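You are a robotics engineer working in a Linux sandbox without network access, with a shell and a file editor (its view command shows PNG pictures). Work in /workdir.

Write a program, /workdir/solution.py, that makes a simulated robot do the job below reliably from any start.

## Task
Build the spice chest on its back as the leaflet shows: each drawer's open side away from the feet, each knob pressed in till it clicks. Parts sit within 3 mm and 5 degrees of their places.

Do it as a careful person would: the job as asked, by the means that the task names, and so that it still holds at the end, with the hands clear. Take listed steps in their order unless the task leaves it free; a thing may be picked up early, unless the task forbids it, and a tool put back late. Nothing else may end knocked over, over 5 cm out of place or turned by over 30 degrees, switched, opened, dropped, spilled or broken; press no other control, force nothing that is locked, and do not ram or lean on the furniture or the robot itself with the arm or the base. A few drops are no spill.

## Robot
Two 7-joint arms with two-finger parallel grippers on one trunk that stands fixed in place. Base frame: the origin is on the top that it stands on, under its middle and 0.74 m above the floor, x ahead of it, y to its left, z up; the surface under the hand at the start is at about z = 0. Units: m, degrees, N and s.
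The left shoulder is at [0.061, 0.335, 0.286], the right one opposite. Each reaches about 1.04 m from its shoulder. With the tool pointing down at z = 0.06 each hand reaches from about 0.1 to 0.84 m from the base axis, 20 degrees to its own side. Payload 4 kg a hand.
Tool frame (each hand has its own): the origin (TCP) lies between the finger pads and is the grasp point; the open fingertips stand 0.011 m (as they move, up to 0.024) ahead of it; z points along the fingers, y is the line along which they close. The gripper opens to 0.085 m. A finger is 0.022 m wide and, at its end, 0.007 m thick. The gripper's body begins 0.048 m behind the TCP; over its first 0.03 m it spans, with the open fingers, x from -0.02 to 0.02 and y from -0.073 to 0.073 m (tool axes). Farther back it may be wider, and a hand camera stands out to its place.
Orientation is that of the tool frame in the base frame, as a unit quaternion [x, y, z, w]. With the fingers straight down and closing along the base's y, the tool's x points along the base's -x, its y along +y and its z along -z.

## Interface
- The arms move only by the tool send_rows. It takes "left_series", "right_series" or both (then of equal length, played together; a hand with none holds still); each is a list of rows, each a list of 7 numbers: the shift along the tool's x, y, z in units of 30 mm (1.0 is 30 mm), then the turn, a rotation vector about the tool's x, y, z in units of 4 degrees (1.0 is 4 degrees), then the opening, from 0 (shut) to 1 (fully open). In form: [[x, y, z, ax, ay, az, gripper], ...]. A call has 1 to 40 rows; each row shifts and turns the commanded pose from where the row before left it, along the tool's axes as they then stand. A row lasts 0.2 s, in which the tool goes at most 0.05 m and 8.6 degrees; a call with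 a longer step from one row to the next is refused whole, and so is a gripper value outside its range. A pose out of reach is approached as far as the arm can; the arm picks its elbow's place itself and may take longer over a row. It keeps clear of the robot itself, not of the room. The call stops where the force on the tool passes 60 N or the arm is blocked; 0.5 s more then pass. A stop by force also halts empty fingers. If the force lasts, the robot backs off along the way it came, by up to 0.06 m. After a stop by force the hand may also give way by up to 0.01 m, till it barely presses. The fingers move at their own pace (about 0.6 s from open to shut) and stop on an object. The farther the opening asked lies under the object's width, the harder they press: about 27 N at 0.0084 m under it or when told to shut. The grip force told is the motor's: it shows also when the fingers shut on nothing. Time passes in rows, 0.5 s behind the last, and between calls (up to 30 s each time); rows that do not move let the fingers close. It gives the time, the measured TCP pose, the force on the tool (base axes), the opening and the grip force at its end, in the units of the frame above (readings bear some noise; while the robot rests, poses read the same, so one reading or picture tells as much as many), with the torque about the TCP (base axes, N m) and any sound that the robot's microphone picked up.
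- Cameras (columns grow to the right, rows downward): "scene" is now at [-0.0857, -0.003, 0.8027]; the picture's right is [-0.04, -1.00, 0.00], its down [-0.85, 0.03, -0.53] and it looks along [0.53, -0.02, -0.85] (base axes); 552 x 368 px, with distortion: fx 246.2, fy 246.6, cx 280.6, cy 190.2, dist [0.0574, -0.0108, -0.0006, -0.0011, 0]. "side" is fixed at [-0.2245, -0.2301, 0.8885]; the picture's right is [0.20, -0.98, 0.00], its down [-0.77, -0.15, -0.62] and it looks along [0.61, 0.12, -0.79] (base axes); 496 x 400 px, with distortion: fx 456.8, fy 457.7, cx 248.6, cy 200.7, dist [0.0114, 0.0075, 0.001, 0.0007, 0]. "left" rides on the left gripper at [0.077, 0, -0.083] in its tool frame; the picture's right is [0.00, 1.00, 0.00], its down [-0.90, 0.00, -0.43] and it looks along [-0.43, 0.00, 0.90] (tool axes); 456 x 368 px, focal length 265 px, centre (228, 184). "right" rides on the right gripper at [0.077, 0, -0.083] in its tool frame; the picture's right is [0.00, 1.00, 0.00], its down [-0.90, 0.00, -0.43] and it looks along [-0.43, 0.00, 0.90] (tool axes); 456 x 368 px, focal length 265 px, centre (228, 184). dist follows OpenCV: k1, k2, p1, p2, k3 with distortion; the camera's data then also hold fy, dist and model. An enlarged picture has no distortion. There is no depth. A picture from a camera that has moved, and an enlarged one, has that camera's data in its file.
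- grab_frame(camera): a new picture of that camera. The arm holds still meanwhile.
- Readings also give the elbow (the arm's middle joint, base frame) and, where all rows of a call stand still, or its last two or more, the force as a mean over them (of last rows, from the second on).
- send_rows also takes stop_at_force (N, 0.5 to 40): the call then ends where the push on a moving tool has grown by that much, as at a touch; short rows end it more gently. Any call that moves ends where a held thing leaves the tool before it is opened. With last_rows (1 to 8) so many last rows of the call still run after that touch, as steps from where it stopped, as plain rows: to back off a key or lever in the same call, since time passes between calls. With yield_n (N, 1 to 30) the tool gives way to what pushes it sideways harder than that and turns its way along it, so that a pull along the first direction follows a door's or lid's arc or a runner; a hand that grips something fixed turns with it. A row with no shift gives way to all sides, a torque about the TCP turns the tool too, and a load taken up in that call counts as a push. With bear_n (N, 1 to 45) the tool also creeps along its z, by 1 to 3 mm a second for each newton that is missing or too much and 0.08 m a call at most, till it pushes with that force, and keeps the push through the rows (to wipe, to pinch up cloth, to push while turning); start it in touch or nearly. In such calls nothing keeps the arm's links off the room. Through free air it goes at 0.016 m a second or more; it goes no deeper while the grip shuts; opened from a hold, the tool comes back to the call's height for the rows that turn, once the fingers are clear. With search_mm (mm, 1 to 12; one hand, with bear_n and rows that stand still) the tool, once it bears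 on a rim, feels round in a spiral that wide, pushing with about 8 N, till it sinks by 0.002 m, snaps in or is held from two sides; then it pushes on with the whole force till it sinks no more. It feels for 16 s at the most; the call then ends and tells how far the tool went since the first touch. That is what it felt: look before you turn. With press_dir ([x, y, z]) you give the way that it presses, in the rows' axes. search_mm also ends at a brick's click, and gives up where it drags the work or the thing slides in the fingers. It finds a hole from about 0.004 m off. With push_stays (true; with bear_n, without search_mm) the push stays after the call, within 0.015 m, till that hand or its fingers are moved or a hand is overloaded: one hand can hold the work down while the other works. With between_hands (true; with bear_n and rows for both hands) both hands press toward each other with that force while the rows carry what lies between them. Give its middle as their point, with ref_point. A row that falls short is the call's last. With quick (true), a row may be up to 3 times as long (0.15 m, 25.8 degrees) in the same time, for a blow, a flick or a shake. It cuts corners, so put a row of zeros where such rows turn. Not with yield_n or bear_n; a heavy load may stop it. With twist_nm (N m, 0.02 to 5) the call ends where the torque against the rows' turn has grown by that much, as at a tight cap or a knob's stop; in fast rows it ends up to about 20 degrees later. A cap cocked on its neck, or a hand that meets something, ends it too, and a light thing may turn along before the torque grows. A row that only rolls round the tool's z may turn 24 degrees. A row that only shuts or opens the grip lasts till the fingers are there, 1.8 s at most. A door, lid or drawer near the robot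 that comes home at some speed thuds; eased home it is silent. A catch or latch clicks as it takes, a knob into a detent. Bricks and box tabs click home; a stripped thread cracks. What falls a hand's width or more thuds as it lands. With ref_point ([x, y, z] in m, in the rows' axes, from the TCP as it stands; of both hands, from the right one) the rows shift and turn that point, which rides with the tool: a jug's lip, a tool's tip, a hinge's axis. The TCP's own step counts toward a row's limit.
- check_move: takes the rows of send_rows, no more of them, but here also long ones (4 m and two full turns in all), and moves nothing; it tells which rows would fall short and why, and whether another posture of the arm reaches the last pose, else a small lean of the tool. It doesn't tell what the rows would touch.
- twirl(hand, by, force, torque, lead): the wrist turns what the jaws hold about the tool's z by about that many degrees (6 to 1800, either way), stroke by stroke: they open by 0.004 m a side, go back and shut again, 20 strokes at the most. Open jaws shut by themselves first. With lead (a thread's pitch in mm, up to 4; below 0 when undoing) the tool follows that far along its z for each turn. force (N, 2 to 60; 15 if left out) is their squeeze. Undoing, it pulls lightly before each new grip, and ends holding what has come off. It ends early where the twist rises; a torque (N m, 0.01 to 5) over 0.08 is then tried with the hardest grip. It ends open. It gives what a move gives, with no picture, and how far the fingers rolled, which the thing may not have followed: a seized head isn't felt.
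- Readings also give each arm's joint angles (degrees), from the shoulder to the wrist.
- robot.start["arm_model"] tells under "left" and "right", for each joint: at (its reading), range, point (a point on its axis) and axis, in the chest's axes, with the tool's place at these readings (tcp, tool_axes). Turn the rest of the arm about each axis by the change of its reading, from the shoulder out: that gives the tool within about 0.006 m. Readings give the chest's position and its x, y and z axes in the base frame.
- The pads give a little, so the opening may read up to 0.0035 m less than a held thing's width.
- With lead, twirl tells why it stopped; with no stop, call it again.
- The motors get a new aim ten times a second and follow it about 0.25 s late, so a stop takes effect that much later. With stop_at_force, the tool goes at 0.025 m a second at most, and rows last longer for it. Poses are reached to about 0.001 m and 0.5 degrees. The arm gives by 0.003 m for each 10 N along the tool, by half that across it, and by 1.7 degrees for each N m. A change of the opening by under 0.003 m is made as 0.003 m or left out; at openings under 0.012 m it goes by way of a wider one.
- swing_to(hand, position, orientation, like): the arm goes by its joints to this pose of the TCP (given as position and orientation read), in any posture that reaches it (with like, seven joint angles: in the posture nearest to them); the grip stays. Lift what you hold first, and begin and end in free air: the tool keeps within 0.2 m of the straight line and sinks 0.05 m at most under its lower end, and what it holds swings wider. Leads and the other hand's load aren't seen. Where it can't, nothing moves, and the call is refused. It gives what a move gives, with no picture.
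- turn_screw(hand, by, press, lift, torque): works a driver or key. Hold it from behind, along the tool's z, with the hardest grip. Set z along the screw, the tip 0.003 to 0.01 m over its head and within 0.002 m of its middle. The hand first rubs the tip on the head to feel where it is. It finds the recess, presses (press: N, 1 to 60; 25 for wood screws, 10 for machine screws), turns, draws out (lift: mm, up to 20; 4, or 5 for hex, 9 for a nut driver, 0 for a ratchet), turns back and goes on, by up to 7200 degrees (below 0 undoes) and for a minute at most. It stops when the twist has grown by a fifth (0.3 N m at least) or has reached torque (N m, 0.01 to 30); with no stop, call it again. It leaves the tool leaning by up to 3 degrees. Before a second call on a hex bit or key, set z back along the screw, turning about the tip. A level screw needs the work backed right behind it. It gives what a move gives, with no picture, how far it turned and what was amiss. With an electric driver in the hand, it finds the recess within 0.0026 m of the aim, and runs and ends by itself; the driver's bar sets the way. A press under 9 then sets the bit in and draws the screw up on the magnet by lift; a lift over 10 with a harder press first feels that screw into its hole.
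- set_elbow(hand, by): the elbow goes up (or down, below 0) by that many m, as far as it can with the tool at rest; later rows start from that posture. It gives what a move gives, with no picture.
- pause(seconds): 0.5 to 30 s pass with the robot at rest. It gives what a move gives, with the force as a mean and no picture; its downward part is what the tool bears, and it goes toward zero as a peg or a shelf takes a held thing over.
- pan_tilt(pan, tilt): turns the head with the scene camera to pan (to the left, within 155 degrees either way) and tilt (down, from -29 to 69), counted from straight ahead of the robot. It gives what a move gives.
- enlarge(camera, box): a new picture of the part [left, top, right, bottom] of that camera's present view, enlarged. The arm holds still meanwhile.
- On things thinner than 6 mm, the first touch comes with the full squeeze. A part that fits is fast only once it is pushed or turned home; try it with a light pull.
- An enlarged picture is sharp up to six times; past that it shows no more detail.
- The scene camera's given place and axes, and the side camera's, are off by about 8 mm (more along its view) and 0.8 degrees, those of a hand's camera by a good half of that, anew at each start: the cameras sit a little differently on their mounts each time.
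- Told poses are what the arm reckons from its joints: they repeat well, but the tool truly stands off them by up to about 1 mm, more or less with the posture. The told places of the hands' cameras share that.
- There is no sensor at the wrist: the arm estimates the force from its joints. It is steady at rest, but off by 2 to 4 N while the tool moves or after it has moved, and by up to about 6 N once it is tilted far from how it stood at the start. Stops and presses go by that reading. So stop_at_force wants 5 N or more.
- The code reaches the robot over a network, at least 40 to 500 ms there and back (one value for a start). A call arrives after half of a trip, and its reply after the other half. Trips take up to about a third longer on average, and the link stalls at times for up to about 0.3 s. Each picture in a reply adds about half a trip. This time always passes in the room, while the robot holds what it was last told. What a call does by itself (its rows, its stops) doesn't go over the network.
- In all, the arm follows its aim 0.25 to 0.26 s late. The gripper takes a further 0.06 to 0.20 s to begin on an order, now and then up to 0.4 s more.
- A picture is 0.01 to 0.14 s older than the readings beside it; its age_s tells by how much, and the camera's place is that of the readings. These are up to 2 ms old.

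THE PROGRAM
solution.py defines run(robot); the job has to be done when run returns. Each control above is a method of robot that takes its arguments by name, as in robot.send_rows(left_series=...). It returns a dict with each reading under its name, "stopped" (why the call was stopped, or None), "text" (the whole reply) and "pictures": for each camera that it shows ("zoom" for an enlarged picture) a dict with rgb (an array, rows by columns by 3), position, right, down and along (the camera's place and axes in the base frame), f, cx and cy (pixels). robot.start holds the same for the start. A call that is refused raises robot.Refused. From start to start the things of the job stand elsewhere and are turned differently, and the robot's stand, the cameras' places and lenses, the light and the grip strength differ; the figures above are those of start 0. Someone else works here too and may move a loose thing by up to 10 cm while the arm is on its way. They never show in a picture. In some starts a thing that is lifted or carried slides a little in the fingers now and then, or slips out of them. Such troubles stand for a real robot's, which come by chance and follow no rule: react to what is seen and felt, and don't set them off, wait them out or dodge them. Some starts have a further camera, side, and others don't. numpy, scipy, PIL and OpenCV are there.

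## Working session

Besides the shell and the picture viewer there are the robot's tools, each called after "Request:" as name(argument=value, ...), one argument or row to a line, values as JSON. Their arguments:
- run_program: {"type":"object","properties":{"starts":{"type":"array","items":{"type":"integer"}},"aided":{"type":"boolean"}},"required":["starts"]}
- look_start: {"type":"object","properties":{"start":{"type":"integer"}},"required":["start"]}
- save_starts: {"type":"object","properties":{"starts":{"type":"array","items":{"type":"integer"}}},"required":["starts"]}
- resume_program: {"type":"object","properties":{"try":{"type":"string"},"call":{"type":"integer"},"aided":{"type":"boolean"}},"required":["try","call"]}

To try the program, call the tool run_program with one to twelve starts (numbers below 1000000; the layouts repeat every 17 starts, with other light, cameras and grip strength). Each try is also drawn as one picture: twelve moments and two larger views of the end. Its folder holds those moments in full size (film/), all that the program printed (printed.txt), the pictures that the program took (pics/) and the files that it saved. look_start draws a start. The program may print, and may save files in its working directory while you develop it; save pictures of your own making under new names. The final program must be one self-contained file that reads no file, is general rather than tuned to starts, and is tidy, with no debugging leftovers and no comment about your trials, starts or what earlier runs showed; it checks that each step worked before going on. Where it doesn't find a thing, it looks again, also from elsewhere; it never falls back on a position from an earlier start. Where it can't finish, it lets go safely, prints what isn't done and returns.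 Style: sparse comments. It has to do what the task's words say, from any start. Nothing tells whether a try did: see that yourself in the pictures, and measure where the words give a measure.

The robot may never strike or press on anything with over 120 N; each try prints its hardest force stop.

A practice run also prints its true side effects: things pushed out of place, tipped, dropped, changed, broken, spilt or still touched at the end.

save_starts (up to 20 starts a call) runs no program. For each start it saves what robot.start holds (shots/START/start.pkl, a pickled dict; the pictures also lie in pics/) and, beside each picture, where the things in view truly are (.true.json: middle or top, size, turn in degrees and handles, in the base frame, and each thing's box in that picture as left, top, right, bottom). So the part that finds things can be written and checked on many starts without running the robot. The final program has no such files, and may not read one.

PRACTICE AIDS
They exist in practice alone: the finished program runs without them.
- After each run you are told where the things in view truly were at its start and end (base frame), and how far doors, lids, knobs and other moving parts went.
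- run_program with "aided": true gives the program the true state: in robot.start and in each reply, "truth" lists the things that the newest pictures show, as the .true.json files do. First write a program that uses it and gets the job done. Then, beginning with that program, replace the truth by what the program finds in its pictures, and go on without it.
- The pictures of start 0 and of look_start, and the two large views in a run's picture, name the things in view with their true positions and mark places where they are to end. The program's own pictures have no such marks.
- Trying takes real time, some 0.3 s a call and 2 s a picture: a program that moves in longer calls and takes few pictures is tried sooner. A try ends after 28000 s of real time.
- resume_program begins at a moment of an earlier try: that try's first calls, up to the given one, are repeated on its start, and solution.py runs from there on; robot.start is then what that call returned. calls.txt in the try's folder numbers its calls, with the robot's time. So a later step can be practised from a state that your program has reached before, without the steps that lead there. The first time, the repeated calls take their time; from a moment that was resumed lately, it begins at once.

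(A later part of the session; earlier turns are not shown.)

```bash
cd /workdir && sed -n 150,227p src/b_shapes.py && cat src/e_rig.py
```

```text
             ((-0.099, -0.0894, 0), (0.099, -0.0814, plinth)), ((0.063, -0.1014, 0), (0.097, -0.0894, plinth)),
             ((-0.097, -0.1014, 0), (-0.063, -0.0894, plinth))]
    segments = chain((0, low, RIM), (a, low, RIM), (a, -0.019, RIM))
    segments += chain((a, 0.044, RIM), (a, high, RIM), (0.005, high, RIM))
    segments += chain((0, -0.0894, plinth), (0.058, -0.0894, plinth), (0.065, -0.1014, plinth),
                      (0.096, -0.1014, plinth), (0.0991, -0.0894, plinth))
    segments += [((a, -0.008, RIM), (a, 0.033, RIM)), ((0, -0.0894, 0), (0.058, -0.0894, 0))]
    segments += [((outer, -0.08, z), (outer, 0.088, z)) for z in (0, RIM)]
    segments += [((0, 0.1014, z), (0.104, 0.1014, z)) for z in (0, crown)]
    return Shape('carcass', 'red', [Box.between(*wall) for wall in walls], mirrored(segments), step=0.004)


def easel():
    """The leaflet on its stand: origin in the middle of its lower edge, leaning back toward +x."""
    length, a = 0.302, 0.212
    sheet = Box.between((0, -a, -0.004), (length, a, 0)).moved(LEAN)
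    lines = chain((0, -a, 0), (0, a, 0), (length, a, 0), (length, -a, 0), (0, -a, 0))
    lines += [((x, -0.202, 0), (x, 0.202, 0)) for x in (0.008, 0.095, 0.183, 0.27)]
    lines += [((0.095 if n % 2 else 0.008, 0.101 * n, 0), (0.27, 0.101 * n, 0)) for n in range(-2, 3)]
    return Shape('leaflet', None, [sheet, Box.between((0, -a, 0), (0.16, a, 0.004))], apply(LEAN, lines), step=0.012)


CARCASS, EASEL, KNOB, PINCHED_KNOB = carcass(), easel(), Turned(), Turned(widest=0.009)
EASEL_BERTH = Box.between((0.1, -0.232, -0.03), (0.322, 0.232, 0.014)).moved(LEAN)
HOLE = Shape('hole', None, [Box.between((-0.006, -0.006, DEPTH - 0.004), (0.006, 0.006, DEPTH))], [], holes=(0,))
RACK, BLOCK = slab('rack', 0.0915, 0.057, 0.02), slab('knob block', 0.072, 0.034, 0.0175)
SINGLE_SHELF, DOUBLE_SHELF = Board('single groove shelf', 0.173, 1), Board('double groove shelf', 0.173, 2)
WIDE_DIVIDER, NARROW_DIVIDER = Board('wide divider', 0.048), Board('narrow divider', 0.040)
LONG_DRAWER = Drawer('long drawer', 0.1646, 0.051, (-0.0433, 0.0433))
DEEP_DRAWER = Drawer('deep drawer', 0.078, 0.043, (0,))
SHALLOW_DRAWER = Drawer('shallow drawer', 0.078, 0.035, (0,))
BOARDS = (SINGLE_SHELF, DOUBLE_SHELF, WIDE_DIVIDER, NARROW_DIVIDER)
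DRAWERS = (LONG_DRAWER, DEEP_DRAWER, SHALLOW_DRAWER)

# The leaflet's steps: each part and its place in the carcass, whose feet lie toward -y.
STEPS = [(SINGLE_SHELF, flat(0, -0.0134, 0, FLOOR)), (DOUBLE_SHELF, flat(0, 0.0385, 0, FLOOR)),
         (WIDE_DIVIDER, flat(0, 0.0124, 90, FLOOR)), (NARROW_DIVIDER, flat(0, 0.0604, 90, FLOOR)),
         (LONG_DRAWER, flat(0, -0.0434, 0, FLOOR)),
         (DEEP_DRAWER, flat(-0.0434, 0.0126, 0, FLOOR)), (DEEP_DRAWER, flat(0.0434, 0.0126, 0, FLOOR)),
         (SHALLOW_DRAWER, flat(-0.0434, 0.0605, 0, FLOOR)), (SHALLOW_DRAWER, flat(0.0434, 0.0605, 0, FLOOR))]
STEPS += [(KNOB, seat @ shift(x, 0, DEPTH + STEM)) for shape, seat in STEPS for x in shape.holes]
KIT = collections.Counter(shape for shape, _ in STEPS)


def lying(x, y, yaw, level=0.0):
    """A knob on its side, its peg pointing along yaw."""
    return flat(x, y, yaw, level + 0.0104) @ spin('y', -78)


def about_middle(T):
    return shift(z=DEPTH / 2) @ T @ shift(z=-DEPTH / 2)


class Thing:
    def __init__(self, shape, T):
        self.shape, self.T = shape, T
        self.seat = None
        self.known = shape not in DRAWERS + (SINGLE_SHELF,)
        self.relaid = False
        self.failures = []

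    @property
    def middle(self):
        return (self.T @ self.shape.bounds.T)[:3, 3]

    @property
    def fallen(self):
        """Whether it is otherwise than upright or, for a knob, on its side on the top."""
        if self.shape is KNOB:
            return abs(self.T[2, 3] - 0.0104) > 0.002 or abs(self.T[2, 2] - 0.21) > 0.15
        return self.T[2, 2] < 0.998 or self.T[2, 3] > 0.01

    def boxes(self):
        return [box.moved(self.T) for box in self.shape.boxes]

    def failed(self, T):
        """How often a hand has failed at about this pose in the thing's frame."""
        return sum(max(np.divide(gap(T, other), (0.02, 20))) < 1 for other in self.failures)


# ---------------------------------------------------------------- moving and looking

SWIVELS = np.radians((0, 35, -35))
SIGHT = np.array([-np.sin(np.radians(17.6)), 0, np.cos(np.radians(17.6))])
TALLEST = 0.094
ANYTHING = Box.between((-0.5, -0.9, 0), (1.2, 0.9, TALLEST))


def viewpoints(target, distances, leans, yaws=range(0, 360, 30)):
    """Tool poses whose camera sees the target along yaw, the sight line leaning from plumb by lean."""
    return [shift(*target) @ facing(yaw, lean - 17.6) @ shift(*-(CAMERA[:3, 3] + SIGHT * distance))
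            for distance in distances for lean in leans for yaw in yaws]


def effort(q0, q1):
    return norm((q1 - q0) * (1, 1, 1, 1, 1, 1, 0.5))


def strain(q):
    """How awkward a posture is: a swivelled elbow, a straight or much turned wrist, a stretched arm."""
    return abs(q[2]) + max(abs(q[4]) - 0.8, 0) + 4 * max(0.55 - q[5], 0) + 2 * max(0.5 - q[3], 0) + max(abs(q[0]) - 2, 0)


class Rig:
    """The robot among the things that it knows of."""

    def __init__(self, robot):
        self.robot = robot
        self.arms = [Arm(name, robot.start) for name in ('left', 'right')]
        self.cameras = {name: Camera(name, robot.start['pictures'][name]) for name in ('left', 'right', 'scene')}
        self.things, self.lost, self.doubted = [], [], []
        self.unknown = [Box.between((0.1, -0.8, 0), (1.2, 0.9, 0.28))]
        self.busy = self.arms[0]
        self.heard, self.knocks = '', 0

    def call(self, control, **arguments):
        try:
            reply = getattr(self.robot, control)(**arguments)
        except self.robot.Refused as refusal:
            raise NoWay(f'the robot refused: {refusal}') from None
        self.heard += str(reply.get('heard', ''))
        for arm in self.arms:
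            arm.read(reply)
        for arm in self.arms:
            if arm.held:
                arm.held.T = arm.T @ arm.hold
                told = arm.name + '_series' in arguments and 'left the tool' in (reply['stopped'] or '')
                if told or arm.opening < 0.004:
                    thing, arm.held, arm.aim = arm.held, None, arm.T
                    self.forget(thing)
                    raise Trouble(f'a {thing.shape.name} slipped out of the {arm.name} hand')
        return reply

    def forget(self, thing):
        self.things.remove(thing)
        self.lost.append(thing)

    def other(self, arm):
        return self.arms[arm is self.arms[0]]

    def boxes(self, *left_out):
        left_out += tuple(arm.held for arm in self.arms)
        return [box for thing in self.things if thing not in left_out for box in thing.boxes()]

    def follow(self, arm, poses, rest=0, **options):
        """Sends the tool through the poses, and returns the reply."""
        poses = list(poses)
        poses += (poses[-1:] or [arm.aim]) * rest
        while poses:
            rows, poses = [], line(arm.aim, poses[0], 0.045, 8.3) + poses[1:]
            for T in poses[:40]:
                step = untwist(inv(arm.aim) @ T)
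                rows.append(np.r_[step[:3] / 0.03, np.degrees(step[3:]) / 4, arm.grip / FULL_OPENING].tolist())
                arm.aim = T
            reply = self.call('send_rows', **{arm.name + '_series': rows}, **options)
            distance, angle = gap(arm.aim, arm.T)
            astray = reply['stopped'] or distance > 0.0015 or angle > 0.8
            arm.aim = arm.T if astray else blend(arm.aim, arm.T, 0.35)
            poses = [] if reply['stopped'] else poses[40:]
        return reply

    def glide(self, arm, poses):
        """A move through free air; once an arm has met something, a slow one that ends at a touch."""
        reply = self.follow(arm, poses, rest=1, **({'stop_at_force': 20} if self.knocks else {}))
        if reply['stopped'] and 'near the robot' not in reply['stopped']:
            self.knocks += 1
            raise Knock(f'the {arm.name} arm was stopped: {reply["stopped"]}')
        return reply

    def move(self, arm, T):
        """A straight move through free air."""
        for _ in range(3):
            self.glide(arm, line(arm.aim, T, 0.02))
            distance, angle = gap(arm.T, T)
            if distance < 0.002 and angle < 1:
                return
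        if distance > 0.003 or angle > 1.5:
            raise NoWay(f'the {arm.name} arm fell short')

    def lift(self, arm, by):
        """Takes the hand straight up or, where the arm cannot do that, back along its fingers."""
        try:
            self.move(arm, raised(arm.aim, by))
        except NoWay:
            self.move(arm, arm.T @ shift(z=-HOVER))

    def centre(self, arm, T, point):
        """Moves to T, and on by the arm's least steps till this point of the tool is as near its place as can be."""
        self.move(arm, T)
        for _ in range(5):
            turn = np.degrees(Rotation.from_matrix(T[:3, :3] @ arm.T[:3, :3].T).as_rotvec())
            miss = (apply(T, point) - apply(arm.T, point)) * (1, 1, 0)
            turn, miss = np.sign(turn) * (abs(turn) > 0.38) * 0.5, np.sign(miss) * (abs(miss) > 0.00062) * 0.001
            if not turn.any() and not miss.any():
                break
            turned = twist(np.r_[0, 0, 0, np.radians(turn)])[:3, :3] @ arm.aim[:3, :3]
            self.follow(arm, [rigid(turned, arm.aim[:3, 3] + miss * (not turn.any()))], rest=1)
        self.log('near', _, (apply(T, point) - apply(arm.T, point)) * 1000, untwist(inv(T) @ arm.T)[3:] * 57)

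    def sink(self, arm, z, force, step=0.004):
        """Lowers the tool to the height z, or till it touches."""
        self.feel(arm, raised(arm.aim, z - arm.aim[2, 3]), force, step)

    def feel(self, arm, T, force=8.0, step=0.004):
        """A slow straight move that ends at a touch."""
        self.follow(arm, line(arm.aim, T, step), stop_at_force=force)

    def open(self, arm, opening):
        arm.grip = float(np.clip(opening, 0, FULL_OPENING))
        self.follow(arm, [], rest=2)

    def room(self, arm, Q, opening, left_out=(), load=None, parked=True, margin=0.0):
        """The other arm counts as parked, if so asked, unless it holds something."""
        other = self.other(arm)
        boxes = self.boxes(*left_out) + self.unknown + (other.held.boxes() if other.held else [])
        boxes += [EASEL_BERTH.moved(thing.T) for thing in self.things if thing.shape is EASEL]
        spheres = other.spheres(other.parking if parked and not other.held else other.q)
        batches = np.array_split(Q, len(Q) // 1000 + 1)
        return np.concatenate([arm.room(batch, opening, boxes, spheres, load, margin) for batch in batches])

    def postures(self, arm, options, opening, left_out=(), load=None):
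        """For each option, a list of poses: joint angles that pass through them with room, or None."""
        options = np.array(options)
        found = [None] * len(options)
        for swivel in SWIVELS:
            wanted = np.array([i for i, Q in enumerate(found) if Q is None])
            if len(wanted):
                Q, usable = arm.solve(options[wanted].reshape(-1, 4, 4), swivel)
                Q = Q.reshape(len(wanted), -1, 7)
                usable = usable.reshape(len(wanted), -1).all(1) & (abs(np.diff(Q, axis=1)) < 0.9).all((1, 2))
                if usable.any():
                    room = self.room(arm, Q[usable].reshape(-1, 7), opening, left_out, load)
                    usable[usable] = room.reshape(usable.sum(), -1).min(1) > 0
                for i, path in zip(wanted[usable], Q[usable]):
                    found[i] = path
        return found

    def exits(self, arm, q, room):
        """Straight, free ways up from the posture q, each as its postures and their heights; the plumb one first."""
        T = arm.forward(q[None])[0][0]
        least, exits = min(room(q[None])[0], 0) - 0.001, []
        for way in [(0, 0, 1), -T[:3, 2]] + [apply(spin('z', yaw), (0.4, 0, 1)) for yaw in range(0, 360, 60)]:
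            shifts = np.arange(0, 0.5, 0.0125)[:, None] * unit(np.array(way, float))
            Q, free = arm.solve([shift(*each) @ T for each in shifts], seed=q)
            count = max(np.argmin(np.r_[free & arm.allows(Q, q) & (room(Q) > least), False]), 1)
            exits.append((Q[:count], T[2, 3] + shifts[:count, 2]))
            if exits[-1][1][-1] > 0.45:
                break
        return exits

    def route(self, arm, q, opening):
        """The lowest way to the posture q: up, across by the joints, and down; as postures."""
        room = lambda Q, margin=0.0: self.room(arm, Q, opening, load=arm.load(), parked=False, margin=margin)
        ends = [self.exits(arm, each, room) for each in (arm.q, q)]
        least = min(room(np.array([arm.q, q])).min(), 0) - 0.001
        lower, upper = sorted(exits[0][1][0] for exits in ends)
        heights = np.r_[lower, np.arange(lower + 0.03, upper, 0.04), np.arange(upper, max(upper, 0.45) + 0.06, 0.025)]
        tries = list(itertools.product((0.025, 0.008), np.outer((0, 0.25, 0.5), (0, -1, 0, 0.3, 0, 0.7, 0)), heights))
        bows = np.random.default_rng(0).normal(size=(60, 7)) * (0.6, 0.3, 0, 0.4, 0.2, 0.3, 0.4)
        for margin, bow, height in tries + list(itertools.product([0.015], bows, (0.2, 0.3, 0.42))):
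            best = [max(exits, key=lambda each: min(each[1][-1], height)) for exits in ends]
            up, down = (Q[:np.searchsorted(levels, height - 1e-6) + 1] for Q, levels in best)
            share = np.linspace(0, 1, int((abs(down[-1] - up[-1]) + 2 * abs(bow)).max() / 0.03) + 2)[:, None]
            across = up[-1] * (1 - share) + down[-1] * share + np.sin(np.pi * share) * bow
            if arm.allows(across, arm.q).all() and arm.lowest(across) > TALLEST + 0.012:
                if room(across, margin).min() > least:
                    return np.vstack([up[1:], across]), down[::-1]
        return None, None

    def sweep(self, arm, Q):
        """Takes the tool along these postures, a stretch at a time; whether it kept to them."""
        poses = list(arm.forward(Q)[0])
        rows, last = [], arm.aim
        for T, following in zip(poses, poses[1:] + [None]):
            if following is None or max(np.divide(gap(last, following), (0.03, 7))) > 1:
                rows += line(last, T, 0.04, 8)
                last = T
        for stretch in np.array_split(np.array(rows), len(rows) // 16 + 1):
            reply = self.glide(arm, stretch)
            self.log('swept', arm, gap(arm.T, stretch[-1]), Q[-1], reply['text'], reply['stopped'])
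            if reply['stopped'] or gap(arm.T, stretch[-1])[0] > 0.008:
                return False
        return True

    def travel(self, arm, q, opening=None, alone=False):
        """Goes round all known things to the posture q; the other arm makes way first, unless it holds something."""
        if not alone and not self.other(arm).held:
            self.park(self.other(arm))
            self.busy = arm
        if opening is not None:
            arm.grip = opening
        origin, opening = arm.q, arm.opening if opening is None else opening
        for _ in range(3):
            across, down = self.route(arm, q, opening)
            self.log('route', arm, across is not None, q)
            if across is None:
                self.back_out(arm)
            elif not self.sweep(arm, across):
                self.ease(arm)
            else:
                if abs(arm.q - down[0]).max() > np.radians(18):
                    self.straighten(arm, down[0])
                if len(down) == 1 or self.sweep(arm, down):
                    arm.origin = origin
                    return
        raise NoWay(f'the {arm.name} arm finds no way')

    def rise(self, arm, by):
        """Takes the hand up along the freest straight way."""
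        height, room = arm.T[2, 3] + by, lambda Q: self.room(arm, Q, arm.opening, load=arm.load(), parked=False)
        Q, levels = max(self.exits(arm, arm.q, room), key=lambda each: min(each[1][-1], height))
        if by > 0:
            self.sweep(arm, Q[:np.searchsorted(levels, height) + 1])

    def ease(self, arm):
        """Takes the hand a little way to where the arm has most room."""
        ways = unit(np.array(list(itertools.product((0, -1, 1), repeat=3)), float))
        Q, free = arm.solve([shift(*way * step) @ arm.T for way in ways for step in (0.01, 0.025, 0.04)], seed=arm.q)
        room = np.where(free & arm.allows(Q, arm.q), self.room(arm, Q, arm.opening, load=arm.load(), parked=False), -1)
        best = np.minimum(room, 0.05).reshape(-1, 3).sum(1).argmax()
        self.follow(arm, line(arm.aim, shift(*0.04 * ways[best]) @ arm.T), rest=1)

    def back_out(self, arm):
        """Takes an arm that is hemmed in up, or back toward where it came from."""
        if arm.T[2, 3] < 0.2:
            return self.lift(arm, 0.06)
        across, _ = self.route(arm, arm.origin, arm.opening)
        if across is None:
            return self.ease(arm)
        self.sweep(arm, across)

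    def straighten(self, arm, q):
        """Brings the elbow and the wrist back to the planned posture."""
        T = arm.forward(q[None])[0][0]
        room = self.room(arm, np.linspace(arm.q, q, 9), arm.opening, load=arm.load(), parked=False)
        if room.min() > min(room[0], room[-1], 0) - 0.004:
            with contextlib.suppress(NoWay):
                self.call('swing_to', hand=arm.name, position=T[:3, 3].tolist(), like=np.degrees(q).tolist(),
                          orientation=Rotation.from_matrix(T[:3, :3]).as_quat().tolist())
                arm.aim = arm.T

    def park(self, arm):
        if gap(arm.T, arm.forward(arm.parking[None])[0][0])[0] > 0.02:
            self.travel(arm, arm.parking, alone=True)

    def look(self, name, around=None, zoom=5.0):
        """A picture from a camera, enlarged round the given points if there are any."""
        arm = next((arm for arm in self.arms if arm.name == name), None)
        spheres = np.vstack([MAST[:12] * (1, 1, 1, 0.48)] + [each.spheres(each.q, each is not arm) for each in self.arms])
        camera = self.cameras[name]
        if around is None and arm:
            picture = self.robot.grab_frame(camera=name)['pictures'][name]
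        else:
            camera.told = arm.T @ CAMERA if arm else camera.told
            picture = self.robot.enlarge(camera=name, box=camera.frame(around, zoom))['pictures']['zoom']
        return View(picture, camera, spheres, arm and arm.opening)

    def vantages(self, poses, arms, opening):
        """The ways to bring a hand to one of the poses: the pose's index, the arm and its posture."""
        return [(i, arm, Q[0]) for arm in (arms or self.arms) if len(poses) and not arm.held
                for i, Q in enumerate(self.postures(arm, [[T] for T in poses], opening)) if Q is not None]

    def crossing(self, arm, q):
        """A cost for reaching close past the other arm's column, or behind the mast."""
        hand = arm.forward(q[None])[0][0, :2, 3]
        berth = norm(np.linspace(arm.base[:2], hand, 20) - self.other(arm).base[:2], axis=1).min()
        return 80 * max(0.2 - berth, 0) + 8 * (hand[0] < 0 and hand[1] * arm.side < 0.25)

    def toil(self, arm, q):
        return effort(arm.q, q) + 2 * strain(q) + self.crossing(arm, q) / 2 + (arm is not self.busy)

    def visit(self, poses, arms=None, opening=FULL_OPENING, penalties=None):
        """Brings a hand to the handiest of the poses; returns its arm, or None if all are out of reach."""
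        penalties = np.zeros(len(poses)) if penalties is None else penalties
        choices = sorted(self.vantages(poses, arms, opening), key=lambda way: self.toil(*way[1:]) + penalties[way[0]])
        for _, arm, q in choices[:3]:
            with contextlib.suppress(NoWay):
                self.travel(arm, q, opening)
                return arm
```

```bash
cd /workdir && cat src/h_grip.py
```

```text
# ---------------------------------------------------------------- choosing how to take a part

Grip = collections.namedtuple('Grip', 'cost T hold width opening rough', defaults=(False,))
Way = collections.namedtuple('Way', 'arm grip q stopover meeting', defaults=(None, None))
RELEASE = 0.007


def upright_grips(shape):
    """Grips on the top of a standing part; each with the tool's pose in the part's frame. Rolled ones only shift it."""
    depth = 0.02 if shape in BOARDS else 0.015
    for yaw, pitch, roll, offset in itertools.product((0, 90, 180, 270), (0, 15, -15, 30, -30, 45, -45), (0, 10, -10),
                                                      (0, 0.03, -0.03, 0.05, -0.05)):
        span, width = shape.half[1::-1] * (1, 2) if yaw % 180 else shape.half[:2] * (1, 2)
        if width < 0.08 and (not offset or span > 0.08) and not (roll and (shape in BOARDS or yaw % 180)):
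            sine = np.sin(np.radians(pitch))
            tip = spin('z', yaw) @ shift(0.008 * sine - offset, 0, DEPTH - depth + 0.003 * abs(sine))
            T, settled = (tip @ facing(0, pitch, angle) @ shift(z=-fingertip(width)) for angle in (roll, roll / 2))
            cost = abs(pitch) / 15 + abs(roll) / 2 + abs(offset) / 0.006 + 2 * bool(yaw % 180)
            opening = min(width + (0.03 if roll else 0.02), FULL_OPENING)
            yield Grip(cost, T, inv(settled), width + 0.002 * bool(roll), opening, bool(roll))


def knob_grips():
    """Grips on a lying knob. Those that show its peg to the camera can set it in; the rough ones only shift it."""
    across = itertools.product((48, 40, 55, 32, 15, 0, -20, -40, -55), (0, 8, -8, 15, -15), [0], [0])
    skewed = itertools.product(range(-60, 61, 15), (0, 14, -14), (20, -20, 40, -40), [0])
    slanted = itertools.product((37, -37, 52, -52), (0, 7, -7), (30, -30, 40, -40, 50, -50), [0])
    offside = itertools.product((0, 10, -10), [0], (0, 20, -20, 40, -40), (0.006, -0.006))
    for (lean, roll, skew, aside), flip in itertools.product([*across, *skewed, *slanted, *offside], (0, 180)):
        sine, rolled, skewing = abs(np.sin(np.radians((lean, roll, skew))))
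        low = aside or 0.005 * np.clip(lean / 25, -1, 1)
        ahead = (0.0084 - (0.011 - low * np.sign(lean)) * sine - 0.02 * rolled) / np.cos(np.radians(lean))
        width = 0.02 + 0.012 * skewing
        if ahead > 0.0025:
            T = spin('y', 78) @ shift(0.009 * skewing ** 2) @ facing(180 + skew, -lean, roll * bool(skew))
            T = T @ shift(low, 0, min(ahead, 0.008) - fingertip(width)) @ spin('z', flip)
            rough = bool(skew or flip or lean < 30)
            cost = abs(roll) / 6 + (4 + abs(lean) / 30 + 3 * skewing + bool(aside) if rough else abs(lean - 48) / 20)
            yield Grip(cost + (abs(skew) > 40), spin('z', 0 if skew else roll) @ T, inv(T), width, width + 0.014, rough)


def rescue_grips(shape):
    """Rough grips from all sides on a fallen board or drawer; a board counts as held by its upper half."""
    pad = np.array(list(itertools.product(np.linspace(-0.01, 0.01, 11), [0], np.arange(-0.001, -0.03, -0.002))))
    skin, overturns = shape.skin(0.004), [np.eye(4), about_middle(spin('y', 180))][:1 + (shape in BOARDS)]
    for jaws, angle in itertools.product((spin('z', 90), np.eye(4), spin('x', 90)), range(0, 360, 15)):
        frame = shape.bounds.T @ jaws @ spin('y', angle)
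        width, X = 2 * abs(frame[:3, 1]) @ shape.half, apply(inv(frame), skin)
        if width > 0.081 or shape in BOARDS and frame[2, 2] > 0.01:
            continue
        for aside, depth in itertools.product(np.arange(-0.084, 0.085, 0.012), (0.006, 0.011, 0.018)):
            tip = frame @ shift(aside, 0, X[abs(X[:, 0] - aside) < 0.011, 2].min(initial=1) + depth)
            touching = apply(tip, pad)[shape.bounds.distance(apply(tip, pad)) < 0]
            if len(touching) > (20 if shape in BOARDS else 45):
                cost = 3 + norm(touching.mean(0) - frame[:3, 3]) / 0.04 + 60 / len(touching) + (width > 0.07)
                for overturn, flip in itertools.product(overturns, (0, 180)):
                    T = tip @ shift(z=-fingertip(width)) @ spin('z', flip)
                    yield Grip(cost, overturn @ T, inv(T), width, min(round(width + 0.02, 3), FULL_OPENING), True)


def knob_rescue_grips(T):
    """Rough grips on the head of a knob at any pose; those square to its axis can also lay it down."""
    for turn in (0, 90, 180, 270) if abs(T[2, 2]) > 0.95 else (0,):
        spun = T @ spin('z', turn)
        level = lying(*T[:2, 3], heading(spun[:3, 1]) - 90, max(T[2, 3] - 0.0104, 0))
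        for grip in grips_of(KNOB):
            own = inv(spun) @ level @ grip.T
            yield grip._replace(T=inv(T) @ spun @ own, cost=grip.cost + 6, rough=True)
            if abs(own[2, 1]) < 0.1 and abs(own[1, 1]) > 0.99:
                yield grip._replace(T=inv(T) @ spun @ own, hold=inv(own), rough=True)


@functools.lru_cache(None)
def grips_of(shape, rescue=False):
    grips = knob_grips() if shape is KNOB else rescue_grips(shape) if rescue else upright_grips(shape)
    return sorted(grips, key=lambda grip: grip.cost)


@functools.lru_cache(None)
def stances():
    """Poses of shut fingers just above the top and just behind x = 0, from which to push along x; and their costs."""
    fingers, poses, costs = hand_spheres(0)[:-len(BODY_SPHERES)], [], []
    for pitch, roll, turn, aside in itertools.product((0, 15, -15, 30, 45, 60), (0, 15, -15, 30, -30), (0, 90, 180, 270),
                                                      (0, 0.005, -0.005)):
        T = facing(0, pitch, roll) @ spin('z', turn) @ shift(z=-fingertip(0))
        x, _, z = apply(T, fingers[:, :3]).T
        rise = 0.0035 - (z - fingers[:, 3]).min()
        poses.append(shift(-0.005 - (x + fingers[:, 3])[z + rise < 0.025].max(), aside, rise) @ T)
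        costs.append(abs(pitch) / 20 + abs(roll) / 15 + abs(aside) / 0.004 + (turn % 180 == 0))
    return np.array(poses), np.array(costs)


def lowest(shape, T):
    return shape.bounds.moved(T).corners()[:, 2].min()


def lift_of(thing):
    return 0.045 if thing.shape is KNOB else max(0.12 - lowest(thing.shape, thing.T), 0.05)


def alike(shape, T):
    """The poses in which the part looks the same."""
    turns = range(0, 360, 15) if shape is KNOB else (0, 180) if shape in BOARDS[1:] else (0,)
    return [T @ spin('z', turn) for turn in turns]


def hands_apart(one, other):
    """The room between two hands, each given by its pose and opening."""
    a, b = hand_spheres(one[1]), hand_spheres(other[1])
    return (norm(apply(one[0], a[:, :3])[:, None] - apply(other[0], b[:, :3]), axis=2) - a[:, 3:4] - b[:, 3] - b[:, 4]).min()


class Planner(Surveyor):
    def reachable(self, arm, thing, pairs, left_out=()):
        """For each pair of a pose of the part and a grip, the posture from which to take it, or None."""
        found, lift = [None] * len(pairs), lift_of(thing) * (self.other(arm).held is not thing)
        for opening in {grip.opening for _, grip in pairs}:
            chosen = [i for i, (_, grip) in enumerate(pairs) if grip.opening == opening]
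            tools = [pairs[i][0] @ pairs[i][1].T for i in chosen]
            paths = [[T @ shift(z=-HOVER), T @ shift(z=-HOVER / 2), T, raised(T, lift / 2), raised(T, lift)] for T in tools]
            admitted = np.all([each.admits(np.array(paths)[:, n], opening) for each in self.arms for n in (0, 2)], axis=0)
            for i, Q, good in zip(chosen, self.postures(arm, paths, opening, left_out), admitted):
                found[i] = Q[0] if good and Q is not None else None
        return found

    def roomy(self, tools, opening, left_out=()):
        """For each of some poses that lie near each other, whether a hand by itself has room there."""
        hand = hand_spheres(opening)
        X = apply_each(tools, hand[:, :3])
        rooms = [X[..., 2] + 0.001] + [norm((X - arm.base)[..., :2], axis=2) - 0.05 for arm in self.arms]
        rooms += [box.distance(X) for box in self.boxes(*left_out) if (box.distance(tools[:1, :3, 3]) < 0.45).any()]
        free = (np.min(rooms, axis=0) - hand[:, 3] - hand[:, 4] * self.busy.caution).min(1) > 0
        return np.all([free] + [arm.admits(tools, opening) for arm in self.arms], axis=0)

    def open_grips(self, thing):
        """The rescue grips for which the hand has room: the best ones, and unlike each other."""
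        grips = grips_of(thing.shape, True)
        tools, free = thing.T @ np.array([grip.T for grip in grips]), []
        for width, opening in {(grip.width, grip.opening) for grip in grips}:
            chosen = np.flatnonzero((tools[:, 2, 2] < -0.35) & [grip.width == width for grip in grips])
            tips = [(x, y * (width / 2 + 0.004), fingertip(width)) for x in (-0.011, 0.011) for y in (-1, 1)]
            chosen = chosen[apply_each(tools[chosen], np.array(tips))[..., 2].min(1) > 0.0012]
            free += list(chosen[self.roomy(tools[chosen], opening)])
        kept = []
        for i in sorted(free, key=lambda i: grips[i].cost + 4 * tools[i, 2, 2]):
            if len(kept) < 100 and (norm((tools[kept] - tools[i])[:, :3] * (1, 1, 1, 20), axis=(1, 2)) > 0.4).all():
                kept.append(i)
        return [grips[i]._replace(cost=grips[i].cost + 4 + 4 * tools[i, 2, 2]) for i in kept]

    def hidden(self, thing, tool):
        """Whether other things hide the top of the part from the camera of a hand at this pose."""
        X, eye = apply(thing.T, thing.shape.skin()), apply(tool, CAMERA[:3, 3])
        X = X[X[:, 2] > X[:, 2].max() - 0.02]
        return np.any([box.hides(eye, X) for box in self.boxes(thing)], axis=0).mean() > 0.25

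    def picks(self, thing, rescue):
        """The ways to take the part, the best first; grips like those that have failed come last, or not at all."""
        T, grips, picks = thing.T, grips_of(thing.shape), []
        if rescue:
            grips = list(knob_rescue_grips(T)) if thing.shape is KNOB else self.open_grips(thing)
        elif thing.shape is KNOB:
            T = lying(*T[:2, 3], heading(-T[:3, 2]))
        if thing.shape is KNOB:
            grips = [grip._replace(opening=grip.opening - 0.006 * (1 - self.busy.caution)) for grip in grips]
        for arm in [arm for arm in self.arms if not arm.held]:
            for grip, q in zip(grips, self.reachable(arm, thing, [(T, grip) for grip in grips])):
                if q is not None and thing.failed(grip.T) < 3:
                    cost = grip.cost + strain(q) + self.crossing(arm, q) + 0.5 * (arm is not self.busy)
                    picks.append((cost + 2 * thing.failed(grip.T), Way(arm, grip, q)))
        return sorted(picks, key=lambda pick: pick[0])

    def shortfall(self, thing, tool, width, most):
        """How far above its place the hand has to let go of the part for want of room, or None if too far."""
        hand, rises = hand_spheres(width + RELEASE), np.arange(0, most, 0.002)
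        X = apply(tool, hand[:, :3]) + rises[:, None, None] * (0, 0, 1)
        boxes = [box for box in self.boxes(thing) if box.distance(tool[:3, 3]) < 0.4]
        room = np.min([X[..., 2]] + [box.distance(X) for box in boxes], axis=0) - hand[:, 3] - hand[:, 4]
        return next((rise for rise, least in zip(rises, room.min(1)) if least > 0), None)

    def landings(self, arm, thing, hold, width, goals):
        """The goals to which the part so held can be brought: cost, goal, and the posture above it."""
        options = []
        for goal in goals:
            T, level = goal @ inv(hold), lowest(thing.shape, goal)
            rise = self.shortfall(thing, T, width, 0.034 if thing.shape is not KNOB and level > FLOOR / 2 else 0.005)
            if rise is not None:
                above = (0.165 if thing.shape is KNOB else 0.13) - level
                path = [raised(T, above), raised(T, (above + rise) / 2), raised(T, rise)]
                options.append((rise, goal, path + [path[-1] @ shift(z=-0.04)]))
        paths = self.postures(arm, [path for _, _, path in options], width + RELEASE, (thing,)) if options else []
        return sorted(((rise / 0.01 + strain(Q[0]) + 0.1 * abs(Q[0, 6]) + 0.3 * abs(Q[0, 4]), goal, Q[0])
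                       for (rise, goal, _), Q in zip(options, paths) if Q is not None), key=lambda each: each[0])

    def direct(self, thing, picks, goals):
        """The best pick that can also be landed at one of the goals: its cost, the way and the goal."""
        best, landings = (np.inf, None, None), {}
        for cost, way in picks:
            if cost < best[0]:
                key = way.arm, way.grip.hold.tobytes()
                if key not in landings:
                    landings[key] = self.landings(way.arm, thing, way.grip.hold, way.grip.width, goals)
                for extra, goal, _ in landings[key][:1]:
                    best = min(best, (cost + extra, way, goal), key=lambda each: each[0])
        return best

    def free_places(self, thing, tilt=0):
        """The roomiest poses in which the part stands, or lies on its side, within the ground that the kit covers."""
        T = lying(0, 0, 0) if thing.shape is KNOB else about_middle(spin('x', tilt))
        T = raised(T, -lowest(thing.shape, T) * bool(tilt))
        spots = [(x, y) for x in np.arange(0.15, 0.7, 0.025) for y in np.arange(-0.45, 0.6, 0.025)
                 if cv2.pointPolygonTest(self.ground, (x, y), True) > 0.01]
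        places = np.array([(x, y, yaw) for x, y in spots for yaw in range(0, 360, 30)])
        poses = rigids(Rotation.from_euler('z', places[:, 2:], degrees=True), places * (1, 1, 0)) @ T
        X = apply_each(poses, thing.shape.skin(0.05))
        room = np.min([box.distance(X) for box in self.boxes(thing)]
                      + [norm((X - arm.base)[..., :2], axis=2) - 0.12 for arm in self.arms], axis=(0, 2))
        kept = []
        for i in np.argsort(0.1 * norm(poses[:, :3, 3] - self.chest.middle, axis=1) - np.minimum(room, 0.07)):
            if room[i] > 0.02 and len(kept) < 64 and (norm((places[kept] - places[i]) / (0.08, 0.08, 45), axis=1) > 1).all():
                kept.append(i)
        return list(poses[kept])

    def stopovers(self, thing, goals):
        """Poses on the top from which the part can be brought to a goal with a good grip."""
        poses = self.free_places(thing)
        usable = np.zeros(len(poses), bool)
        for arm, grip in itertools.product(self.arms, grips_of(thing.shape)[:3]):
            if poses and self.landings(arm, thing, grip.hold, grip.width, goals):
                postures = self.reachable(arm, thing, [(T, grip) for T in poses], (thing,))
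                usable |= [q is not None and strain(q) < 0.3 for q in postures]
        return [T for T, good in zip(poses, usable) if good] or poses

    def meeting(self, thing, giver, grip):
        """The posture in which a hand with this grip best offers the part to the other hand, with its cost."""
        taker, best, first = self.other(giver), (np.inf, None), inv(grip.hold)
        seconds = [second for second in grips_of(thing.shape)
                   if all(hands_apart((first, grip.width + RELEASE), (second.T @ shift(z=-back), second.opening)) > 0.008
                          for back in (0, 0.03))]
        poses = rigids(Rotation.random(6000, CHANCE), CHANCE.uniform((0.3, -0.15, 0.2), (0.65, 0.2, 0.4), (6000, 3)))
        for second in seconds[:3]:
            tools = poses @ first, poses @ second.T
            ease = np.min([T[:, :3, 2] @ (0.3, -0.6 * arm.side, -0.75) for arm, T in zip((giver, taker), tools)], axis=0)
            paths = [[[T @ shift(z=-HOVER), T] for T in each[np.argsort(-ease)[:80]]] for each in tools]
            offers = self.postures(giver, paths[0], grip.width + RELEASE, (thing,), apply(grip.hold, thing.shape.skin()))
            for P, Q in zip(offers, self.postures(taker, paths[1], second.opening, (thing,))):
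                if P is not None and Q is not None and second.cost / 3 + strain(P[1]) + strain(Q[1]) < best[0]:
                    if taker.room(Q, second.opening, [], giver.spheres(P[1], False)).min() > 0.03:
                        best = (second.cost / 3 + strain(P[1]) + strain(Q[1]), P[1])
        return best

    def shoves(self, knob):
        """Straight pushes that give the knob more room, each as its step and the tool's poses behind it, the best first."""
        X = np.vstack([apply(knob.T @ spin('z', turn), KNOB.PROFILE @ [(0, 0, 1), (1, 0, 0)]) for turn in range(0, 360, 45)])
        lengths, inside = np.arange(0, 0.13, 0.005), lambda spot: cv2.pointPolygonTest(self.ground, spot[:2].tolist(), True)
        poses, costs = stances()
        for yaw in range(0, 360, 15):
            frame = flat(*knob.middle[:2], yaw)
            steps, tools = np.outer(lengths, frame[:3, 0]), frame @ shift(apply(inv(frame), X)[:, 0].min()) @ poses
            rooms = np.min([box.distance(X + steps[:, None]) for box in self.boxes(knob)]
                           + [norm((X + steps[:, None] - arm.base)[..., :2], axis=2) - 0.05 for arm in self.arms], axis=2)
            free = (np.minimum.accumulate(rooms, axis=1) > np.minimum(rooms[:, :1], 0.003) - 0.003).all(0)
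            free &= [inside(knob.middle + step) > min(inside(knob.middle), 0) - 0.015 for step in steps]
            room = np.minimum(rooms[:-2].min(0), rooms[-2:].min(0) - 0.05)
            gains = np.where(free, np.minimum(room, room[0] + 0.03) - room[0] - 0.12 * lengths, -1)
            for n in [n for n in (gains.argmax(), gains.argmax() * 2 // 3, gains.argmax() // 3) if gains[n] > 0.001]:
                usable = np.flatnonzero(self.roomy(tools, 0, (knob,)) & self.roomy(shift(*steps[n]) @ tools, 0, (knob,)))
                options = [(costs[i] + 2 * knob.failed(inv(knob.T) @ tools[i]) - gains[n] / 0.01, tools[i]) for i in usable]
                if options:
                    yield steps[n], sorted(options, key=lambda option: option[0])[:60]

    def prospect(self, knob, spot):
        """The share of the ways in which the knob may come to lie at this spot that leave a hand a grip on it."""
        grips, hits = grips_of(KNOB), []
        for yaw in range(0, 360, 45):
            T = lying(0, 0, yaw)
            T = shift(*(spot - Thing(KNOB, T).middle)[:2]) @ T
            usable = np.flatnonzero(self.roomy(T @ np.array([grip.T for grip in grips]), 0.036, (knob,)))
            pairs = [(T, grips[i]) for i in usable[::len(usable) // 12 + 1]]
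            hits.append(any(q is not None for arm in self.arms for q in self.reachable(arm, knob, pairs, (knob,))))
        return np.mean(hits)

    def plan_shove(self, knob):
        """The best of the shoves: the arm, its posture above the start, the tool's pose there, and the step."""
        stages = [(0, HOVER), (0, HOVER / 2), (0, 0), (0.25, 0), (0.5, 0), (0.75, 0), (1, 0), (1, HOVER)]
        best, ways = (np.inf, 1.0, None, None, None, None), []
        for caution in (1.0, 0.4):
            self.set_caution(caution)
            for (step, options), arm in itertools.product(self.shoves(knob), self.arms):
                paths = [[shift(*step * share) @ T @ shift(z=-back) for share, back in stages] for _, T in options]
                own = [(cost + strain(Q[0]) + self.crossing(arm, Q[0]) + 3 * (1 - caution), caution, arm, Q[0], T, step)
                       for (cost, T), Q in zip(options, self.postures(arm, paths, 0.0, (knob,))) if Q is not None]
                ways += sorted(own, key=lambda way: way[0])[:1]
        for cost, *way in sorted(ways, key=lambda way: way[0]):
            if cost < best[0]:
                cost += 20 * (1 - self.prospect(knob, knob.middle + way[-1]))
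                best = min(best, (cost, *way), key=lambda each: each[0])
        self.set_caution(best[1])
        return best[2:]

    def set_caution(self, caution):
        for arm in self.arms:
            arm.caution = caution

    def plan(self, thing, goals):
        """How to take the part, and a stopover on the top or a change of hands if that is wanted for a better grip."""
        stopovers, held = None, any(arm.held is thing for arm in self.arms)
        for caution, rescue in itertools.product((1.0, 0.5, 0.15), (False,) if held else (False, True)[int(thing.fallen):]):
            self.set_caution(caution)
            picks = self.picks(thing, rescue)
            cost, way, _ = self.direct(thing, [pick for pick in picks if thing.known and not pick[1].grip.rough], goals)
            if way and cost < min(picks[0][0] + 6, 9):
                return way
            stopovers = stopovers or self.stopovers(thing, goals)
            shortlist = picks[:40] if rescue and thing.shape is not KNOB else picks
            other_cost, other, stopover = self.direct(thing, shortlist, stopovers)
            if other and (not way or other_cost < cost - 2 and not thing.relaid):
                return other._replace(stopover=stopover)
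            if way:
                return way
            best = (np.inf, None)
            for cost, way in picks[:30 * (rescue and thing.shape is not KNOB)]:
                if cost < best[0] - 2:
                    extra, q = self.meeting(thing, way.arm, way.grip)
                    best = min(best, (cost + extra, way._replace(meeting=q)), key=lambda each: each[0])
            if best[0] < np.inf:
                return best[1]
```

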